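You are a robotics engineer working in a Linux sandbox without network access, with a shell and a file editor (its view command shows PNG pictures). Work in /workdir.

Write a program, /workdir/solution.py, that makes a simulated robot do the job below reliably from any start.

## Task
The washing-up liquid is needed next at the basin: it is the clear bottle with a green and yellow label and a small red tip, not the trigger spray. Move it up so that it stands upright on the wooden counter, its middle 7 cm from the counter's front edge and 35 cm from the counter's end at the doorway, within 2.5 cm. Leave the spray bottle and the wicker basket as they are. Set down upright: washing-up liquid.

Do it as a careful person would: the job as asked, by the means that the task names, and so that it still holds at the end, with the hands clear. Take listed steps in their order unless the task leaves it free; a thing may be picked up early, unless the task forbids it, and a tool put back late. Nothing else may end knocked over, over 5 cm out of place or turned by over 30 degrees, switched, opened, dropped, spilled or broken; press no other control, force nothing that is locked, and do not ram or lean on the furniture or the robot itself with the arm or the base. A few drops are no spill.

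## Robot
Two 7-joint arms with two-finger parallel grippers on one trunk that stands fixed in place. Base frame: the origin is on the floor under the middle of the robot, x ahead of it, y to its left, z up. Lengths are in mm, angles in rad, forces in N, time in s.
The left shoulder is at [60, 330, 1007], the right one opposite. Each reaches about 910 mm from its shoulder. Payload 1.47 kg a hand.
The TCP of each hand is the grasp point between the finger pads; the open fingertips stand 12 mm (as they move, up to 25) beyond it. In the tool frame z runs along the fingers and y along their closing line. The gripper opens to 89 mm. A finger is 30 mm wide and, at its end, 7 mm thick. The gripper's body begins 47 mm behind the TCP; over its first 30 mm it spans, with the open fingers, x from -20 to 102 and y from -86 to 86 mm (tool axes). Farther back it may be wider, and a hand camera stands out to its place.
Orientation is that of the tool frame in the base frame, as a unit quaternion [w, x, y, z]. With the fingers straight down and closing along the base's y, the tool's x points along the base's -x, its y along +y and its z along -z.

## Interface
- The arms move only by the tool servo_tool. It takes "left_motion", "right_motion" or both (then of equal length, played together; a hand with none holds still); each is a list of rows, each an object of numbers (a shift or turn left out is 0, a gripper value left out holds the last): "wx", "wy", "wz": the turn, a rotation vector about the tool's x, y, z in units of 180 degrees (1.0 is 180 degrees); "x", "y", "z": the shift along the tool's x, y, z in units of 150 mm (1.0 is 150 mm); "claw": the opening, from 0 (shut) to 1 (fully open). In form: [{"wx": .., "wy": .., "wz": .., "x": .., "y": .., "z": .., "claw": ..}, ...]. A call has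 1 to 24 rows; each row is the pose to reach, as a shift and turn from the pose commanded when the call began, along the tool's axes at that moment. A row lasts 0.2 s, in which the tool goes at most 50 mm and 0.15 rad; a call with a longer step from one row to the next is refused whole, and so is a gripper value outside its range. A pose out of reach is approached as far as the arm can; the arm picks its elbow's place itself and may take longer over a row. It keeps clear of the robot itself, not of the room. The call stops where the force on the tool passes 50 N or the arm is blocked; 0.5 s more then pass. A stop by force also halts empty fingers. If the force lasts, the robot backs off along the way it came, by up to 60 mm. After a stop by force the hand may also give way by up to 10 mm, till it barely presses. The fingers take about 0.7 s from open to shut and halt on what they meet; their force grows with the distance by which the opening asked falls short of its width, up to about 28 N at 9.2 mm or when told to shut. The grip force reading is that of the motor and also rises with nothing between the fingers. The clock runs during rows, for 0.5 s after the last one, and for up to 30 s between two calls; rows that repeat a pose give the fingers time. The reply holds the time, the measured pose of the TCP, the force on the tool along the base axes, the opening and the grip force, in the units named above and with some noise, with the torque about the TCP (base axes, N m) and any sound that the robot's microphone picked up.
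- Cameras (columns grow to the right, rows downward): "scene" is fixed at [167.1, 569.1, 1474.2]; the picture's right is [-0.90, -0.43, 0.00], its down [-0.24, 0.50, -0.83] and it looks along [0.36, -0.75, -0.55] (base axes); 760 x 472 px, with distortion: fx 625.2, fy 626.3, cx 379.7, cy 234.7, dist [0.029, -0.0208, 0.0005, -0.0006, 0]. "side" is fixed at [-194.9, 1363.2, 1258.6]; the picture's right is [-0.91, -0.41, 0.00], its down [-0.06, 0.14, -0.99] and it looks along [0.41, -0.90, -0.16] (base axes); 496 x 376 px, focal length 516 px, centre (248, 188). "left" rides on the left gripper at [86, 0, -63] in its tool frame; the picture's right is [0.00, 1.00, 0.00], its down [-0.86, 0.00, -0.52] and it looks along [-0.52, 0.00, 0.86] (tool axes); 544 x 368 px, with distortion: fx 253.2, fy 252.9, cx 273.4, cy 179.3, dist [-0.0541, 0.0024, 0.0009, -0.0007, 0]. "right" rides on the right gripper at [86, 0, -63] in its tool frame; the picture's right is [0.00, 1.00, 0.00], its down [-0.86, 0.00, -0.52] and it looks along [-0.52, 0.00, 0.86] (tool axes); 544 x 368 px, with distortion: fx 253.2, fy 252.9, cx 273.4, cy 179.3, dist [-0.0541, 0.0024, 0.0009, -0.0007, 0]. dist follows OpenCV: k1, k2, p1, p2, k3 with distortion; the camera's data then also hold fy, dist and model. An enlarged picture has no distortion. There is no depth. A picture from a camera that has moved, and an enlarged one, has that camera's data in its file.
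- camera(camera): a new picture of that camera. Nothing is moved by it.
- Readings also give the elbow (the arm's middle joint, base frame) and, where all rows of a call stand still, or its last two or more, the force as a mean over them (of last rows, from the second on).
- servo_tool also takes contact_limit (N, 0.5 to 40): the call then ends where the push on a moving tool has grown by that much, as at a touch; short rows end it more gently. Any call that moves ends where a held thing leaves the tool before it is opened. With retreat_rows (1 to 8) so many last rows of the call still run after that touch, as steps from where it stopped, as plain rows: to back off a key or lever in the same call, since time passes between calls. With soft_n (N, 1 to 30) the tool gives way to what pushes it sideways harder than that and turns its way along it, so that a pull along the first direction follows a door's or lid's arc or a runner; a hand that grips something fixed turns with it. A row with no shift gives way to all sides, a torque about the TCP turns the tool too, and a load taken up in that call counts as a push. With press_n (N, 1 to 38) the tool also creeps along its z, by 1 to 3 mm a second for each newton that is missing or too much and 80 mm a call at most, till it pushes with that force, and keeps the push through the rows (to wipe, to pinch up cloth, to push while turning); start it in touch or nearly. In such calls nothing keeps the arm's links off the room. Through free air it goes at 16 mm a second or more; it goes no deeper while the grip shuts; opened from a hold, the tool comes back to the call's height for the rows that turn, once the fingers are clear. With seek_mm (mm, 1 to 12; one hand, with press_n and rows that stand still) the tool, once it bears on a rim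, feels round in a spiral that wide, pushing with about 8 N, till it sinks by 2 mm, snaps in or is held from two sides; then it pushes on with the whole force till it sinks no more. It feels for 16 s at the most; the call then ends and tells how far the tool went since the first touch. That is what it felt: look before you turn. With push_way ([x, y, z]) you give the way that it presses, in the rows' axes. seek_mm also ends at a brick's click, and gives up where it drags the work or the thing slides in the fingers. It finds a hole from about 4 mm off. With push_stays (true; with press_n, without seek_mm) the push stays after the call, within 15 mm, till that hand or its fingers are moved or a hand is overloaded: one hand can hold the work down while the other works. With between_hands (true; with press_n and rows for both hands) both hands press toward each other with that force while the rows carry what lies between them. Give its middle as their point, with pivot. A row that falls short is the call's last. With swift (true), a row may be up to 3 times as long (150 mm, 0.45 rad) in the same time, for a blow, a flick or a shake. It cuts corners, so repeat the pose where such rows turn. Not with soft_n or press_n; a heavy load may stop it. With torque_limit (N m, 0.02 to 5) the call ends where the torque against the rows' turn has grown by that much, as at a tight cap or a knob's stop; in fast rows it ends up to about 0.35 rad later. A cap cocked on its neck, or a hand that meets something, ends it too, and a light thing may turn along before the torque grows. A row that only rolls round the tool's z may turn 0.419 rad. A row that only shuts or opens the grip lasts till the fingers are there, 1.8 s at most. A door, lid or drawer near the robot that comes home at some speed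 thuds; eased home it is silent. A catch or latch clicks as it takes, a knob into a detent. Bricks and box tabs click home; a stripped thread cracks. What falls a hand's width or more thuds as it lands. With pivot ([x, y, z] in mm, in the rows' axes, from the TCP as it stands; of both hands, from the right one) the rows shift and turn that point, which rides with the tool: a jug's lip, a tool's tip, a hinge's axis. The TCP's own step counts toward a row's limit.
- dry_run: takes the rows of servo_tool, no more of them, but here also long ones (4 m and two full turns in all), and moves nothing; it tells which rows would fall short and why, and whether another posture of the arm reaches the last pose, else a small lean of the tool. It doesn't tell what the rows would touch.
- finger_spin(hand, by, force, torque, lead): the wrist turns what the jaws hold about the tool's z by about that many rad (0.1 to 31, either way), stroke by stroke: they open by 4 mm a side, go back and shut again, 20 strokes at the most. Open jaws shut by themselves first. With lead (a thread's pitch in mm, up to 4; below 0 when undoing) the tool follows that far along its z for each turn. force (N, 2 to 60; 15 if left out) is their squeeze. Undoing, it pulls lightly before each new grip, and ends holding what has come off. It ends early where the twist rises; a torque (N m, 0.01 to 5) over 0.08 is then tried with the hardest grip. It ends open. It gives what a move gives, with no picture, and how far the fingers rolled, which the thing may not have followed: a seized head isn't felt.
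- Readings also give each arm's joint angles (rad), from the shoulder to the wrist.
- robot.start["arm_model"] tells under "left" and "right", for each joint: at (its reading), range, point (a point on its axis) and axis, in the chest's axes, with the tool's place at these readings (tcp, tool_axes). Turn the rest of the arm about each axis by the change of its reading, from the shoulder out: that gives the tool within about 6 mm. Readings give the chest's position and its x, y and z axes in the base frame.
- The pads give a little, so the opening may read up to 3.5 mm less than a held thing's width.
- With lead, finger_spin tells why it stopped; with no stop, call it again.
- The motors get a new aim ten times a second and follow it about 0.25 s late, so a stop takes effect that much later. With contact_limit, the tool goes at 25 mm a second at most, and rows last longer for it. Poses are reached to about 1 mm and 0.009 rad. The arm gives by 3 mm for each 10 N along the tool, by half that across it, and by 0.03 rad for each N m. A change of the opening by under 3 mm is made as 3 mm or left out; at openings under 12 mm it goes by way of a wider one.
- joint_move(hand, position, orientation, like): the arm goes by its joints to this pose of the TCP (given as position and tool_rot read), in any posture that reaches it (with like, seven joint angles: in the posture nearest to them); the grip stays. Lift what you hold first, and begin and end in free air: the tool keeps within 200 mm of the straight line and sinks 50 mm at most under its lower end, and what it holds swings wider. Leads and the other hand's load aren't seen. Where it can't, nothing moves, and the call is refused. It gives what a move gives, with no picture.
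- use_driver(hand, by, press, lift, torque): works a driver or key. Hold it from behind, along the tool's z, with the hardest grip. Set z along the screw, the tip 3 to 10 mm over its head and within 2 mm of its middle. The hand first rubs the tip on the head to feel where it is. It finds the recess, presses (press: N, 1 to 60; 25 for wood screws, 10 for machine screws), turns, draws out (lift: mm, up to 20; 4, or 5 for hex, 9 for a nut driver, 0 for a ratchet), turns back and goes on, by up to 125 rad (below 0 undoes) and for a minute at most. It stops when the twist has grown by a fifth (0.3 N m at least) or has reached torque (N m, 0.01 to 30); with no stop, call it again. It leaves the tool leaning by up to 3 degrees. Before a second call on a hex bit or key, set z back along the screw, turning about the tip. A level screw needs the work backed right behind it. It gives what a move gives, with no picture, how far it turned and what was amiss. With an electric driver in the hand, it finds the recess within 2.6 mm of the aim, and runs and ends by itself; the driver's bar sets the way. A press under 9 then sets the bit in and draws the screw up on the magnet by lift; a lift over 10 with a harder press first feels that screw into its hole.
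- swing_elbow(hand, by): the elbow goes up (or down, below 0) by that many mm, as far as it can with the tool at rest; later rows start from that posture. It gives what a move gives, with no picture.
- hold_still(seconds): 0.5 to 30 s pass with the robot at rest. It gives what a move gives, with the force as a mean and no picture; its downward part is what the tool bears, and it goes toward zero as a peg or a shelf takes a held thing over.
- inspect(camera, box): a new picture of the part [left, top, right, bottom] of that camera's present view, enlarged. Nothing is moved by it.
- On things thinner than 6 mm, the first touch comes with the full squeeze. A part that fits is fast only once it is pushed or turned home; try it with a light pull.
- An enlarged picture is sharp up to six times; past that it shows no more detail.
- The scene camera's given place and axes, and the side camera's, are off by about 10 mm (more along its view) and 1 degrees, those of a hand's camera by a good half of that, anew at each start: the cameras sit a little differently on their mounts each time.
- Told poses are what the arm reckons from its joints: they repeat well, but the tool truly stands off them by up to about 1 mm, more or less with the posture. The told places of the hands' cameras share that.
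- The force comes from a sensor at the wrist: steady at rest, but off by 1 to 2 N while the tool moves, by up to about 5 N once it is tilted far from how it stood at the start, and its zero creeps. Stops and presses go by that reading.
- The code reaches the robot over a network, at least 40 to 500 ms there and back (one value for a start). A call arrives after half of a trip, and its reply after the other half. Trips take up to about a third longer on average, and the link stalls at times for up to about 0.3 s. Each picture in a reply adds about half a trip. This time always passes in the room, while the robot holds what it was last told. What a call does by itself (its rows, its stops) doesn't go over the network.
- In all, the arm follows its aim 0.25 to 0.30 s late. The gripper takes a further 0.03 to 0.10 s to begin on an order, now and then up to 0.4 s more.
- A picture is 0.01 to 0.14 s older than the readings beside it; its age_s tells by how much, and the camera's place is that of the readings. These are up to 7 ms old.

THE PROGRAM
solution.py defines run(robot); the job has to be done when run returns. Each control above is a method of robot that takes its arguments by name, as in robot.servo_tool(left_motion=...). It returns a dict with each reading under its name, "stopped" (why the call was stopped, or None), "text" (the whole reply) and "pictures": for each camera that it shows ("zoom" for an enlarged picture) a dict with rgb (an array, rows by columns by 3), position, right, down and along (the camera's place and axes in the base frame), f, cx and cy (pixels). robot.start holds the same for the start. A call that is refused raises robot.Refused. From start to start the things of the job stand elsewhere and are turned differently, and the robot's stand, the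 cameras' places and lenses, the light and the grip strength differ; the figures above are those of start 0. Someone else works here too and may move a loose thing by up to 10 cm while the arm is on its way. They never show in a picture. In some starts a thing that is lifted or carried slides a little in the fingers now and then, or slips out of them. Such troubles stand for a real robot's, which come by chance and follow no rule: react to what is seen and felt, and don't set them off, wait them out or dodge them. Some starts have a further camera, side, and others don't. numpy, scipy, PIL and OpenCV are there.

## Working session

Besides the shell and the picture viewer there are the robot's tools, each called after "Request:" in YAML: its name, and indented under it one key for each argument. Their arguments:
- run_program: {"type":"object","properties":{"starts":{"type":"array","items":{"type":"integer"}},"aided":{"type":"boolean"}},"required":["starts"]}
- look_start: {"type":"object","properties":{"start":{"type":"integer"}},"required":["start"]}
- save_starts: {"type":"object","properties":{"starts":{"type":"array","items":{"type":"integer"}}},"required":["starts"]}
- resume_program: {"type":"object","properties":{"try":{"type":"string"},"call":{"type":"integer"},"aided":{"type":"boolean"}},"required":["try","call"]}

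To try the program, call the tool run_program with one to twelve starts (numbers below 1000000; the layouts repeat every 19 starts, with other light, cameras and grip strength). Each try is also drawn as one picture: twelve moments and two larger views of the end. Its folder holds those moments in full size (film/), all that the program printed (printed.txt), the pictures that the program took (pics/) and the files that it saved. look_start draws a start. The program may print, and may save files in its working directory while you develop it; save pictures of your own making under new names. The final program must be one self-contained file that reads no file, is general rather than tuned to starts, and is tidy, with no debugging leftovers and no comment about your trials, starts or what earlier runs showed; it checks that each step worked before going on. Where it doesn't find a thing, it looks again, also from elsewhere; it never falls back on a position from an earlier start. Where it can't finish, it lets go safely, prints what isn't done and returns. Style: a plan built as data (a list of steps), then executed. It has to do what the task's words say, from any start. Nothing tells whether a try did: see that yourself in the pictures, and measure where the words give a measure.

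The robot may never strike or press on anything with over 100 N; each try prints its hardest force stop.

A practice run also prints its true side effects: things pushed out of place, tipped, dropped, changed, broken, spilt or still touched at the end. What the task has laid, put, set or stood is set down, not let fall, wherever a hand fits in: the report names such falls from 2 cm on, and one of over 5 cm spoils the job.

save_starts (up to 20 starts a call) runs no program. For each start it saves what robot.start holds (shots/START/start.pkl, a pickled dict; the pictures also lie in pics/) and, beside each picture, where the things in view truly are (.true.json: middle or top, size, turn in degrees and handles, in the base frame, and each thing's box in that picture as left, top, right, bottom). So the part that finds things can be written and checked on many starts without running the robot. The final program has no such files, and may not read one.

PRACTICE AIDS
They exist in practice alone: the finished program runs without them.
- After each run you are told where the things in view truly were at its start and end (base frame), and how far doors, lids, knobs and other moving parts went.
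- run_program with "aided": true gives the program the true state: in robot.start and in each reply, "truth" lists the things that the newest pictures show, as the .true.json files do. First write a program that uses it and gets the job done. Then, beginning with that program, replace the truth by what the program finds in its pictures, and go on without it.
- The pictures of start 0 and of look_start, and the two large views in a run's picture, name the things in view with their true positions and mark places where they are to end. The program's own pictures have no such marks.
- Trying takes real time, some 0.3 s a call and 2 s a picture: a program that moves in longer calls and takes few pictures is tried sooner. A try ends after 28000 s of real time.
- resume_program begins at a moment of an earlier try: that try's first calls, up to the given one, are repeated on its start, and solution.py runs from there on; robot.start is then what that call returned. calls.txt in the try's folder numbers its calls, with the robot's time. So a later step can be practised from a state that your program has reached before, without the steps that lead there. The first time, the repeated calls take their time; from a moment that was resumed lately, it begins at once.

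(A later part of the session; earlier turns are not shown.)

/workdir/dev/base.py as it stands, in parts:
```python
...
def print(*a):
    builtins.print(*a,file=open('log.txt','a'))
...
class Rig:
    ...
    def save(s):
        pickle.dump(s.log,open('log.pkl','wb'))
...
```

Request:
run_program:
  starts: [221,222,223,224,225,226,227,5018,70034,912345,333333,48271]

```text
start 221: the program ran to its end; ended at 61 s after 60 calls; force stops 0; side effects: none; picture: runs/018_start221/film.png
truly, at the start (base frame, mm): washing-up liquid bottle middle [640.0, -22.0, 944.0], turned 10.0 degrees; vanity top top [630.0, 50.0, 848.0], turned 180.0 degrees; washing-up liquid cap middle [640.0, -22.0, 1047.0], turned 10.0 degrees; thin toilet roll middle [567.0, 124.0, 908.0], turned -130.0 degrees; lined wicker basket middle [607.0, 124.0, 948.0], turned 180.0 degrees; purple toilet roll pack middle [607.0, 121.0, 928.0]; thin toilet roll middle [647.0, 124.0, 908.0], turned 180.0 degrees; heater cord middle [204.0, -498.0, 1340.0]; red spray trigger middle [753.0, -110.0, 1068.0], turned to -0.0 degrees (shut 0.0, open 22.0); hot tap knob middle [726.0, -383.0, 1096.0], turned to 0.0 degrees (shut 0.0, open 90.0); glass cleaner spray middle [713.0, -110.0, 978.0], turned 180.0 degrees
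truly, at the end (base frame, mm): washing-up liquid bottle middle [549.0, -79.0, 944.0], turned 10.0 degrees; vanity top top [630.0, 50.0, 848.0], turned 180.0 degrees; washing-up liquid cap middle [549.0, -79.0, 1047.0], turned 10.0 degrees; lined wicker basket middle [607.0, 124.0, 948.0], turned 180.0 degrees; purple toilet roll pack middle [607.0, 121.0, 928.0]; thin toilet roll middle [567.0, 124.0, 908.0], turned -130.0 degrees; thin toilet roll middle [647.0, 124.0, 908.0], turned 180.0 degrees; red spray trigger middle [753.0, -110.0, 1068.0], turned to -0.0 degrees (shut 0.0, open 22.0); glass cleaner spray middle [713.0, -110.0, 978.0], turned 180.0 degrees
truly, parts that move: red spray trigger turns from 0 (shut) to 22 (open) degrees: -0 at the start, -0 to -0 on the way, -0 at the end; hot tap knob turns from 0 (shut) to 90 (open) degrees: 0 at the start, 0 to 0 on the way, 0 at the end
The washing-up liquid stands at its place.

start 222: the program ran to its end; ended at 89 s after 69 calls; force stops 0; side effects: none; picture: runs/018_start222/film.png
truly, at the start (base frame, mm): washing-up liquid bottle middle [733.0, -81.0, 944.0], turned 82.0 degrees; thin toilet roll middle [567.0, 74.0, 908.0], turned -130.0 degrees; lined wicker basket middle [607.0, 74.0, 948.0], turned -180.0 degrees; purple toilet roll pack middle [607.0, 72.0, 928.0]; thin toilet roll middle [647.0, 74.0, 908.0], turned 180.0 degrees; red spray trigger middle [753.0, -160.0, 1068.0], turned to -0.0 degrees (shut 0.0, open 22.0); glass cleaner spray middle [714.0, -160.0, 978.0], turned -180.0 degrees; hot tap knob middle [726.0, -433.0, 1096.0], turned to 0.0 degrees (shut 0.0, open 90.0); washing-up liquid cap middle [733.0, -81.0, 1047.0], turned 82.0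 degrees; blue tap lever middle [749.0, -404.0, 1248.0], turned to 0.0 degrees (shut 0.0, open 90.0)
truly, at the end (base frame, mm): washing-up liquid bottle middle [549.0, -128.0, 944.0], turned 81.0 degrees; washing-up liquid cap middle [549.0, -128.0, 1047.0], turned 81.0 degrees; lined wicker basket middle [607.0, 74.0, 948.0], turned -180.0 degrees; purple toilet roll pack middle [607.0, 72.0, 928.0]; thin toilet roll middle [567.0, 74.0, 908.0], turned -130.0 degrees; thin toilet roll middle [647.0, 74.0, 908.0], turned 180.0 degrees; red spray trigger middle [753.0, -160.0, 1068.0], turned to -0.0 degrees (shut 0.0, open 22.0); glass cleaner spray middle [714.0, -160.0, 978.0], turned -180.0 degrees
truly, parts that move: red spray trigger turns from 0 (shut) to 22 (open) degrees: -0 at the start, -0 to -0 on the way, -0 at the end; hot tap knob turns from 0 (shut) to 90 (open) degrees: 0 at the start, 0 to 0 on the way, 0 at the end; blue tap lever turns from 0 (shut) to 90 (open) degrees: 0 at the start, 0 to 0 on the way, 0 at the end
The washing-up liquid stands at its place.

start 223: the program ran to its end; ended at 73 s after 66 calls; force stops 0; side effects: none; picture: runs/018_start223/film.png
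truly, at the start (base frame, mm): washing-up liquid bottle middle [706.0, -128.0, 944.0], turned 171.0 degrees; vanity top top [630.0, -50.0, 848.0], turned 180.0 degrees; thin toilet roll middle [567.0, 24.0, 908.0], turned -130.0 degrees; lined wicker basket middle [607.0, 24.0, 948.0], turned 180.0 degrees; purple toilet roll pack middle [607.0, 21.0, 928.0]; thin toilet roll middle [647.0, 24.0, 908.0], turned 180.0 degrees; washing-up liquid cap middle [706.0, -128.0, 1047.0], turned 171.0 degrees; red spray trigger middle [753.0, -210.0, 1068.0], turned to -0.0 degrees (shut 0.0, open 22.0); hot tap knob middle [726.0, -483.0, 1096.0], turned to 0.0 degrees (shut 0.0, open 90.0); glass cleaner spray middle [713.0, -210.0, 978.0], turned 180.0 degrees; blue tap lever middle [749.0, -454.0, 1248.0], turned to 0.0 degrees (shut 0.0, open 90.0)
truly, at the end (base frame, mm): washing-up liquid bottle middle [549.0, -179.0, 944.0], turned 171.0 degrees; vanity top top [630.0, -50.0, 848.0], turned 180.0 degrees; washing-up liquid cap middle [549.0, -179.0, 1047.0], turned 171.0 degrees; dark teal towel middle [394.0, 592.0, 1288.0], its own corners [[511.0, 566.0, 894.0], [287.0, 621.0, 885.0], [262.0, 591.0, 1284.0], [493.0, 542.0, 1274.0]], 7% lying open; lined wicker basket middle [607.0, 24.0, 948.0], turned 180.0 degrees; purple toilet roll pack middle [607.0, 21.0, 928.0]; thin toilet roll middle [567.0, 24.0, 908.0], turned -130.0 degrees; thin toilet roll middle [647.0, 24.0, 908.0], turned 180.0 degrees; red spray trigger middle [753.0, -210.0, 1068.0], turned to -0.0 degrees (shut 0.0, open 22.0); glass cleaner spray middle [713.0, -210.0, 978.0], turned 180.0 degrees
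truly, parts that move: red spray trigger turns from 0 (shut) to 22 (open) degrees: -0 at the start, -0 to -0 on the way, -0 at the end; hot tap knob turns from 0 (shut) to 90 (open) degrees: 0 at the start, 0 to 0 on the way, 0 at the end; blue tap lever turns from 0 (shut) to 90 (open) degrees: 0 at the start, 0 to 0 on the way, 0 at the end; hand soap pump slides from 0 (shut) to 12 (open) mm: -0 at the start, -0 to -0 on the way, -0 at the end
The washing-up liquid stands at its place.

start 224: the program ran to its end; ended at 58 s after 57 calls; force stops 0; side effects: none; picture: runs/018_start224/film.png
truly, at the start (base frame, mm): washing-up liquid bottle middle [651.0, -77.0, 944.0], turned 101.0 degrees; vanity top top [630.0, 0.0, 848.0], turned 180.0 degrees; washing-up liquid cap middle [651.0, -77.0, 1047.0], turned 101.0 degrees; thin toilet roll middle [567.0, 74.0, 908.0], turned -130.0 degrees; lined wicker basket middle [607.0, 74.0, 948.0], turned 180.0 degrees; red spray trigger middle [753.0, -160.0, 1068.0], turned to -0.0 degrees (shut 0.0, open 22.0); purple toilet roll pack middle [607.0, 71.0, 928.0]; hot tap knob middle [726.0, -433.0, 1096.0], turned to 0.0 degrees (shut 0.0, open 90.0); glass cleaner spray middle [713.0, -160.0, 978.0], turned 180.0 degrees; heater cord middle [204.0, -548.0, 1340.0]; blue tap lever middle [749.0, -404.0, 1248.0], turned to 0.0 degrees (shut 0.0, open 90.0); thin toilet roll middle [647.0, 74.0, 908.0], turned 180.0 degrees
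truly, at the end (base frame, mm): washing-up liquid bottle middle [547.0, -130.0, 944.0], turned 101.0 degrees; vanity top top [630.0, 0.0, 848.0], turned 180.0 degrees; washing-up liquid cap middle [547.0, -130.0, 1047.0], turned 101.0 degrees; lined wicker basket middle [607.0, 74.0, 948.0], turned 180.0 degrees; purple toilet roll pack middle [607.0, 71.0, 928.0]; thin toilet roll middle [567.0, 74.0, 908.0], turned -130.0 degrees; thin toilet roll middle [647.0, 74.0, 908.0], turned 180.0 degrees; red spray trigger middle [753.0, -160.0, 1068.0], turned to -0.0 degrees (shut 0.0, open 22.0); glass cleaner spray middle [713.0, -160.0, 978.0], turned 180.0 degrees
truly, parts that move: red spray trigger turns from 0 (shut) to 22 (open) degrees: -0 at the start, -0 to -0 on the way, -0 at the end; hot tap knob turns from 0 (shut) to 90 (open) degrees: 0 at the start, 0 to 0 on the way, 0 at the end; blue tap lever turns from 0 (shut) to 90 (open) degrees: 0 at the start, 0 to 0 on the way, 0 at the end
The washing-up liquid stands at its place.

start 225: the program ran to its end; ended at 81 s after 65 calls; force stops 0; side effects: none; picture: runs/018_start225/film.png
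truly, at the start (base frame, mm): washing-up liquid bottle middle [691.0, -91.0, 944.0], turned 11.0 degrees; vanity top top [630.0, 0.0, 848.0], turned 180.0 degrees; thin toilet roll middle [567.0, 74.0, 908.0], turned -130.0 degrees; lined wicker basket middle [607.0, 74.0, 948.0], turned 180.0 degrees; purple toilet roll pack middle [607.0, 71.0, 928.0]; washing-up liquid cap middle [691.0, -91.0, 1047.0], turned 11.0 degrees; thin toilet roll middle [647.0, 74.0, 908.0], turned 180.0 degrees; hot tap knob middle [726.0, -433.0, 1096.0], turned to 0.0 degrees (shut 0.0, open 90.0); red spray trigger middle [753.0, -160.0, 1068.0], turned to -0.0 degrees (shut 0.0, open 22.0); glass cleaner spray middle [713.0, -160.0, 978.0], turned 180.0 degrees; heater cord middle [204.0, -548.0, 1340.0]; hand soap pump middle [703.0, -528.0, 1039.0], slid to -0.0 (shut 0.0, open 12.0)
truly, at the end (base frame, mm): washing-up liquid bottle middle [549.0, -128.0, 944.0], turned 11.0 degrees; vanity top top [630.0, 0.0, 848.0], turned 180.0 degrees; washing-up liquid cap middle [549.0, -128.0, 1047.0], turned 11.0 degrees; lined wicker basket middle [607.0, 74.0, 948.0], turned 180.0 degrees; purple toilet roll pack middle [607.0, 71.0, 928.0]; thin toilet roll middle [567.0, 74.0, 908.0], turned -130.0 degrees; thin toilet roll middle [647.0, 74.0, 908.0], turned 180.0 degrees; red spray trigger middle [753.0, -160.0, 1068.0], turned to -0.0 degrees (shut 0.0, open 22.0); glass cleaner spray middle [713.0, -160.0, 978.0], turned 180.0 degrees
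truly, parts that move: hot tap knob turns from 0 (shut) to 90 (open) degrees: 0 at the start, 0 to 0 on the way, 0 at the end; red spray trigger turns from 0 (shut) to 22 (open) degrees: -0 at the start, -0 to -0 on the way, -0 at the end; hand soap pump slides from 0 (shut) to 12 (open) mm: -0 at the start, -0 to -0 on the way, -0 at the end
The washing-up liquid stands at its place.

start 226: the program ran to its end; ended at 64 s after 57 calls; force stops 0; side effects: none; picture: runs/018_start226/film.png
truly, at the start (base frame, mm): washing-up liquid bottle middle [643.0, -80.0, 944.0], turned 30.0 degrees; washing-up liquid cap middle [643.0, -80.0, 1047.0], turned 30.0 degrees; thin toilet roll middle [567.0, 74.0, 908.0], turned -130.0 degrees; lined wicker basket middle [607.0, 74.0, 948.0], turned -180.0 degrees; glass cleaner spray middle [714.0, -160.0, 978.0], turned -180.0 degrees; hot tap knob middle [726.0, -433.0, 1096.0], turned to 0.0 degrees (shut 0.0, open 90.0); purple toilet roll pack middle [607.0, 72.0, 928.0]; hand soap pump middle [704.0, -528.0, 1039.0], slid to -0.0 (shut 0.0, open 12.0); thin toilet roll middle [647.0, 74.0, 908.0], turned 180.0 degrees; heater cord middle [204.0, -548.0, 1340.0]
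truly, at the end (base frame, mm): washing-up liquid bottle middle [550.0, -129.0, 944.0], turned 30.0 degrees; vanity top top [630.0, 0.0, 848.0], turned -180.0 degrees; washing-up liquid cap middle [550.0, -129.0, 1047.0], turned 30.0 degrees; lined wicker basket middle [607.0, 74.0, 948.0], turned -180.0 degrees; purple toilet roll pack middle [607.0, 72.0, 928.0]; thin toilet roll middle [567.0, 74.0, 908.0], turned -130.0 degrees; thin toilet roll middle [647.0, 74.0, 908.0], turned 180.0 degrees; red spray trigger middle [753.0, -160.0, 1068.0], turned to -0.0 degrees (shut 0.0, open 22.0); glass cleaner spray middle [714.0, -160.0, 978.0], turned -180.0 degrees
truly, parts that move: hot tap knob turns from 0 (shut) to 90 (open) degrees: 0 at the start, 0 to 0 on the way, 0 at the end; hand soap pump slides from 0 (shut) to 12 (open) mm: -0 at the start, -0 to -0 on the way, -0 at the end; red spray trigger turns from 0 (shut) to 22 (open) degrees: -0 at the start, -0 to -0 on the way, -0 at the end
The washing-up liquid stands at its place.

start 227: the program ran to its end; ended at 57 s after 57 calls; force stops 0; side effects: none; picture: runs/018_start227/film.png
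truly, at the start (base frame, mm): washing-up liquid bottle middle [610.0, -127.0, 944.0], turned -36.0 degrees; vanity top top [630.0, -50.0, 848.0], turned 180.0 degrees; washing-up liquid cap middle [610.0, -127.0, 1047.0], turned -36.0 degrees; thin toilet roll middle [567.0, 24.0, 908.0], turned -130.0 degrees; lined wicker basket middle [607.0, 24.0, 948.0], turned 180.0 degrees; purple toilet roll pack middle [607.0, 21.0, 928.0]; thin toilet roll middle [647.0, 24.0, 908.0], turned 180.0 degrees; heater cord middle [204.0, -598.0, 1340.0]; red spray trigger middle [753.0, -210.0, 1068.0], turned to -0.0 degrees (shut 0.0, open 22.0)
truly, at the end (base frame, mm): washing-up liquid bottle middle [549.0, -180.0, 944.0], turned -36.0 degrees; vanity top top [630.0, -50.0, 848.0], turned 180.0 degrees; washing-up liquid cap middle [549.0, -180.0, 1047.0], turned -36.0 degrees; lined wicker basket middle [607.0, 24.0, 948.0], turned 180.0 degrees; purple toilet roll pack middle [607.0, 21.0, 928.0]; thin toilet roll middle [567.0, 24.0, 908.0], turned -130.0 degrees; thin toilet roll middle [647.0, 24.0, 908.0], turned 180.0 degrees; red spray trigger middle [753.0, -210.0, 1068.0], turned to -0.0 degrees (shut 0.0, open 22.0); glass cleaner spray middle [713.0, -210.0, 978.0], turned 180.0 degrees
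truly, parts that move: red spray trigger turns from 0 (shut) to 22 (open) degrees: -0 at the start, -0 to -0 on the way, -0 at the end; hot tap knob turns from 0 (shut) to 90 (open) degrees: 0 at the start, 0 to 0 on the way, 0 at the end
The washing-up liquid stands at its place.

start 5018: the program ran to its end; ended at 97 s after 74 calls; force stops 0; side effects: none; picture: runs/018_start5018/film.png
truly, at the start (base frame, mm): washing-up liquid bottle middle [755.0, -131.0, 944.0], turned -145.0 degrees; vanity top top [630.0, -50.0, 848.0], turned 180.0 degrees; thin toilet roll middle [567.0, 24.0, 908.0], turned -130.0 degrees; lined wicker basket middle [607.0, 24.0, 948.0], turned 180.0 degrees; purple toilet roll pack middle [607.0, 21.0, 928.0]; red spray trigger middle [753.0, -210.0, 1068.0], turned to -0.0 degrees (shut 0.0, open 22.0); glass cleaner spray middle [713.0, -210.0, 978.0], turned 180.0 degrees; washing-up liquid cap middle [755.0, -131.0, 1047.0], turned -145.0 degrees; hot tap knob middle [726.0, -483.0, 1096.0], turned to 0.0 degrees (shut 0.0, open 90.0); thin toilet roll middle [647.0, 24.0, 908.0], turned 180.0 degrees; blue tap lever middle [749.0, -454.0, 1248.0], turned to 0.0 degrees (shut 0.0, open 90.0)
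truly, at the end (base frame, mm): washing-up liquid bottle middle [549.0, -181.0, 944.0], turned -146.0 degrees; vanity top top [630.0, -50.0, 848.0], turned 180.0 degrees; washing-up liquid cap middle [549.0, -181.0, 1047.0], turned -146.0 degrees; dark teal towel middle [394.0, 592.0, 1288.0], its own corners [[511.0, 566.0, 894.0], [287.0, 621.0, 885.0], [262.0, 591.0, 1284.0], [493.0, 542.0, 1274.0]], 7% lying open; lined wicker basket middle [607.0, 24.0, 948.0], turned 180.0 degrees; purple toilet roll pack middle [607.0, 21.0, 928.0]; thin toilet roll middle [567.0, 24.0, 908.0], turned -130.0 degrees; thin toilet roll middle [647.0, 24.0, 908.0], turned 180.0 degrees; red spray trigger middle [753.0, -210.0, 1068.0], turned to -0.0 degrees (shut 0.0, open 22.0); glass cleaner spray middle [713.0, -210.0, 978.0], turned 180.0 degrees
truly, parts that move: red spray trigger turns from 0 (shut) to 22 (open) degrees: -0 at the start, -0 to -0 on the way, -0 at the end; hot tap knob turns from 0 (shut) to 90 (open) degrees: 0 at the start, 0 to 0 on the way, 0 at the end; blue tap lever turns from 0 (shut) to 90 (open) degrees: 0 at the start, 0 to 0 on the way, 0 at the end; hand soap pump slides from 0 (shut) to 12 (open) mm: -0 at the start, -0 to -0 on the way, -0 at the end
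The washing-up liquid stands at its place.

start 70034: the program ran to its end; ended at 56 s after 54 calls; force stops 0; side effects: none; picture: runs/018_start70034/film.png
truly, at the start (base frame, mm): washing-up liquid bottle middle [614.0, -46.0, 944.0], turned 84.0 degrees; vanity top top [630.0, 50.0, 848.0], turned -180.0 degrees; washing-up liquid cap middle [614.0, -46.0, 1047.0], turned 84.0 degrees; thin toilet roll middle [567.0, 124.0, 908.0], turned -130.0 degrees; lined wicker basket middle [607.0, 124.0, 948.0], turned -180.0 degrees; purple toilet roll pack middle [607.0, 122.0, 928.0]; thin toilet roll middle [647.0, 124.0, 908.0], turned 180.0 degrees; hot tap knob middle [726.0, -383.0, 1096.0], turned to 0.0 degrees (shut 0.0, open 90.0); glass cleaner spray middle [714.0, -110.0, 978.0], turned -180.0 degrees; hand soap pump middle [704.0, -478.0, 1039.0], slid to -0.0 (shut 0.0, open 12.0); heater cord middle [204.0, -498.0, 1340.0]; hand soap bottle middle [708.0, -485.0, 963.0], turned -149.0 degrees
truly, at the end (base frame, mm): washing-up liquid bottle middle [548.0, -79.0, 944.0], turned 84.0 degrees; vanity top top [630.0, 50.0, 848.0], turned -180.0 degrees; washing-up liquid cap middle [548.0, -79.0, 1047.0], turned 84.0 degrees; lined wicker basket middle [607.0, 124.0, 948.0], turned -180.0 degrees; purple toilet roll pack middle [607.0, 122.0, 928.0]; thin toilet roll middle [567.0, 124.0, 908.0], turned -130.0 degrees; thin toilet roll middle [647.0, 124.0, 908.0], turned 180.0 degrees; red spray trigger middle [753.0, -110.0, 1068.0], turned to -0.0 degrees (shut 0.0, open 22.0); glass cleaner spray middle [714.0, -110.0, 978.0], turned -180.0 degrees
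truly, parts that move: hot tap knob turns from 0 (shut) to 90 (open) degrees: 0 at the start, 0 to 0 on the way, 0 at the end; hand soap pump slides from 0 (shut) to 12 (open) mm: -0 at the start, -0 to -0 on the way, -0 at the end; red spray trigger turns from 0 (shut) to 22 (open) degrees: -0 at the start, -0 to -0 on the way, -0 at the end
The washing-up liquid stands at its place.

start 912345: the program ran to its end; ended at 66 s after 57 calls; force stops 0; side effects: none; picture: runs/018_start912345/film.png
truly, at the start (base frame, mm): washing-up liquid bottle middle [637.0, -133.0, 944.0], turned 165.0 degrees; vanity top top [630.0, -50.0, 848.0], turned 180.0 degrees; thin toilet roll middle [567.0, 24.0, 908.0], turned -130.0 degrees; lined wicker basket middle [607.0, 24.0, 948.0], turned 180.0 degrees; purple toilet roll pack middle [607.0, 21.0, 928.0]; washing-up liquid cap middle [637.0, -133.0, 1047.0], turned 165.0 degrees; red spray trigger middle [753.0, -210.0, 1068.0], turned to -0.0 degrees (shut 0.0, open 22.0); hot tap knob middle [726.0, -483.0, 1096.0], turned to 0.0 degrees (shut 0.0, open 90.0); heater cord middle [204.0, -598.0, 1340.0]; glass cleaner spray middle [713.0, -210.0, 978.0], turned 180.0 degrees; blue tap lever middle [749.0, -454.0, 1248.0], turned to 0.0 degrees (shut 0.0, open 90.0)
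truly, at the end (base frame, mm): washing-up liquid bottle middle [546.0, -178.0, 944.0], turned 165.0 degrees; vanity top top [630.0, -50.0, 848.0], turned 180.0 degrees; washing-up liquid cap middle [546.0, -178.0, 1047.0], turned 165.0 degrees; dark teal towel middle [394.0, 592.0, 1288.0], its own corners [[511.0, 566.0, 894.0], [287.0, 621.0, 885.0], [262.0, 591.0, 1284.0], [493.0, 542.0, 1274.0]], 7% lying open; lined wicker basket middle [607.0, 24.0, 948.0], turned 180.0 degrees; purple toilet roll pack middle [607.0, 21.0, 928.0]; thin toilet roll middle [567.0, 24.0, 908.0], turned -130.0 degrees; thin toilet roll middle [647.0, 24.0, 908.0], turned 180.0 degrees; red spray trigger middle [753.0, -210.0, 1068.0], turned to -0.0 degrees (shut 0.0, open 22.0); glass cleaner spray middle [713.0, -210.0, 978.0], turned 180.0 degrees
truly, parts that move: red spray trigger turns from 0 (shut) to 22 (open) degrees: -0 at the start, -0 to -0 on the way, -0 at the end; hot tap knob turns from 0 (shut) to 90 (open) degrees: 0 at the start, 0 to 0 on the way, 0 at the end; blue tap lever turns from 0 (shut) to 90 (open) degrees: 0 at the start, 0 to 0 on the way, 0 at the end
The washing-up liquid stands at its place.

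start 333333: the program ran to its end; ended at 66 s after 63 calls; force stops 0; side effects: none; picture: runs/018_start333333/film.png
truly, at the start (base frame, mm): washing-up liquid bottle middle [691.0, -91.0, 944.0], turned 11.0 degrees; vanity top top [630.0, 0.0, 848.0], turned -180.0 degrees; thin toilet roll middle [567.0, 74.0, 908.0], turned -130.0 degrees; lined wicker basket middle [607.0, 74.0, 948.0], turned -180.0 degrees; purple toilet roll pack middle [607.0, 72.0, 928.0]; washing-up liquid cap middle [691.0, -91.0, 1047.0], turned 11.0 degrees; thin toilet roll middle [647.0, 74.0, 908.0], turned 180.0 degrees; red spray trigger middle [753.0, -160.0, 1068.0], turned to -0.0 degrees (shut 0.0, open 22.0); heater cord middle [204.0, -548.0, 1340.0]
truly, at the end (base frame, mm): washing-up liquid bottle middle [548.0, -129.0, 944.0], turned 11.0 degrees; vanity top top [630.0, 0.0, 848.0], turned -180.0 degrees; washing-up liquid cap middle [548.0, -129.0, 1047.0], turned 11.0 degrees; lined wicker basket middle [607.0, 74.0, 948.0], turned -180.0 degrees; purple toilet roll pack middle [607.0, 72.0, 928.0]; thin toilet roll middle [567.0, 74.0, 908.0], turned -130.0 degrees; thin toilet roll middle [647.0, 74.0, 908.0], turned 180.0 degrees; red spray trigger middle [753.0, -160.0, 1068.0], turned to -0.0 degrees (shut 0.0, open 22.0); glass cleaner spray middle [714.0, -160.0, 978.0], turned -180.0 degrees
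truly, parts that move: red spray trigger turns from 0 (shut) to 22 (open) degrees: -0 at the start, -0 to -0 on the way, -0 at the end; hot tap knob turns from 0 (shut) to 90 (open) degrees: 0 at the start, 0 to 0 on the way, 0 at the end
The washing-up liquid stands at its place.

start 48271: the program ran to its end; ended at 73 s after 63 calls; force stops 0; side effects: none; picture: runs/018_start48271/film.png
truly, at the start (base frame, mm): washing-up liquid bottle middle [699.0, -144.0, 944.0], turned 178.0 degrees; vanity top top [630.0, -50.0, 848.0], turned 180.0 degrees; thin toilet roll middle [567.0, 24.0, 908.0], turned -130.0 degrees; lined wicker basket middle [607.0, 24.0, 948.0], turned 180.0 degrees; purple toilet roll pack middle [607.0, 21.0, 928.0]; thin toilet roll middle [647.0, 24.0, 908.0], turned 180.0 degrees; washing-up liquid cap middle [699.0, -144.0, 1047.0], turned 178.0 degrees; heater cord middle [204.0, -598.0, 1340.0]; red spray trigger middle [753.0, -210.0, 1068.0], turned to -0.0 degrees (shut 0.0, open 22.0)
truly, at the end (base frame, mm): washing-up liquid bottle middle [551.0, -179.0, 944.0], turned 178.0 degrees; vanity top top [630.0, -50.0, 848.0], turned 180.0 degrees; washing-up liquid cap middle [551.0, -179.0, 1047.0], turned 178.0 degrees; dark teal towel middle [394.0, 592.0, 1288.0], its own corners [[511.0, 566.0, 894.0], [287.0, 621.0, 885.0], [262.0, 591.0, 1284.0], [493.0, 542.0, 1274.0]], 7% lying open; lined wicker basket middle [607.0, 24.0, 948.0], turned 180.0 degrees; purple toilet roll pack middle [607.0, 21.0, 928.0]; thin toilet roll middle [567.0, 24.0, 908.0], turned -130.0 degrees; thin toilet roll middle [647.0, 24.0, 908.0], turned 180.0 degrees; red spray trigger middle [753.0, -210.0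, 1068.0], turned to -0.0 degrees (shut 0.0, open 22.0); glass cleaner spray middle [713.0, -210.0, 978.0], turned 180.0 degrees
truly, parts that move: red spray trigger turns from 0 (shut) to 22 (open) degrees: -0 at the start, -0 to -0 on the way, -0 at the end; hot tap knob turns from 0 (shut) to 90 (open) degrees: 0 at the start, 0 to 0 on the way, 0 at the end
The washing-up liquid stands at its place.
```

```bash
cd /workdir && ls runs/017_start211/pics | grep png | tr '\n' ' '; echo; ls runs/017_start211/film | tr '\n' ' '; cmp solution.py dev/sol.py && cmp solution.py runs/018_start48271/solution.py && echo same; cat runs/01[78]*/printed.txt | sort | uniq -c
python3 - <<'E'
import glob
from PIL import Image
f=sorted(glob.glob('/workdir/runs/017_start211/pics/*right.png'))
print(len(f))
sel=f[11:19]
W=Image.new('RGB',(400*4,270*2))
for i,p in enumerate(sel): W.paste(Image.open(p).resize((400,270)),(400*(i%4),270*(i//4)))
print([p.split('/')[-1] for p in sel]); W.save('/tmp/a.png')
E
```

```text
000_left.png 000_right.png 000_scene.png 000_side.png 006_right.png 008_right.png 011_right.png 013_right.png 015_right.png 018_right.png 020_right.png 022_right.png 024_right.png 028_right.png 031_right.png 035_right.png 038_right.png 042_right.png 051_right.png 053_right.png 056_right.png 058_right.png 060_right.png 063_right.png 067_right.png 069_right.png 073_right.png 076_right.png 080_right.png 083_right.png 087_right.png 090_right.png 094_right.png 097_right.png 101_right.png 104_right.png 113_right.png 116_right.png 
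00_0s.png 01_13s.png 02_25s.png 03_35s.png 04_46s.png 05_58s.png 06_64s.png 07_74s.png 08_86s.png 09_98s.png 10_110s.png 11_119s.png same
      1 Could not carry it to its place: the bottle's weight has left the hand
     24 The washing-up liquid stands at its place.
35
['031_right.png', '035_right.png', '038_right.png', '042_right.png', '051_right.png', '053_right.png', '056_right.png', '058_right.png']
```

View /tmp/a.png

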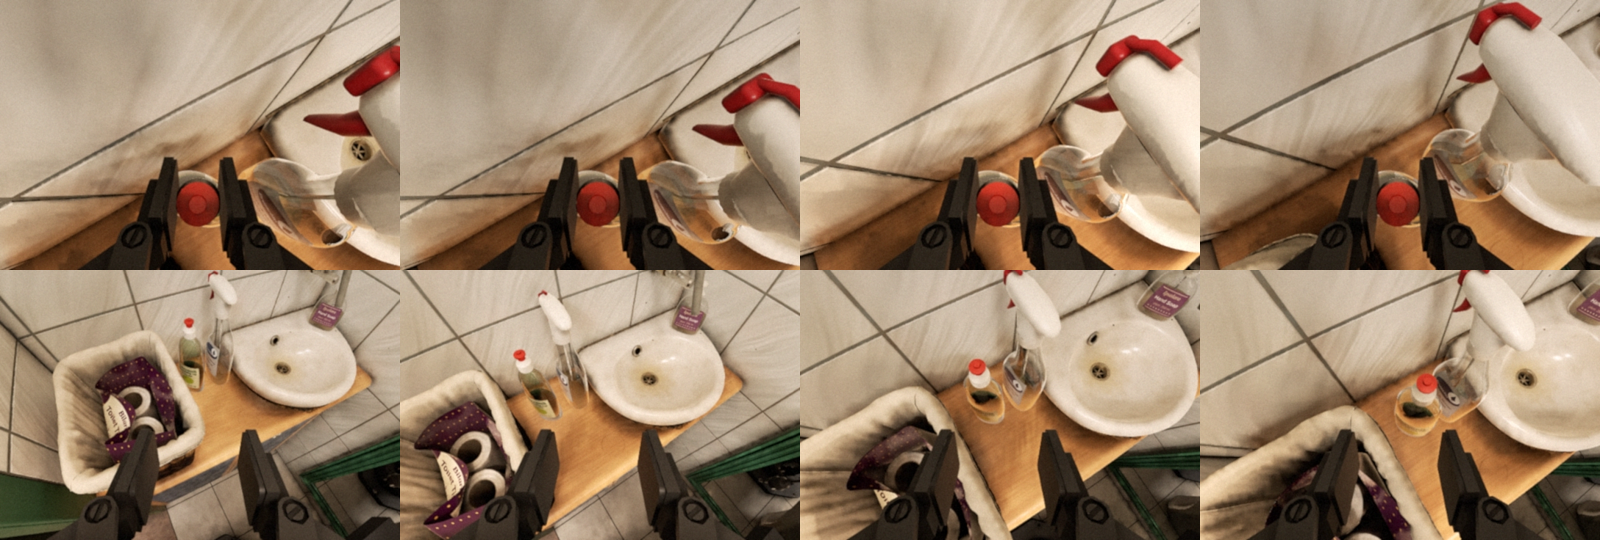

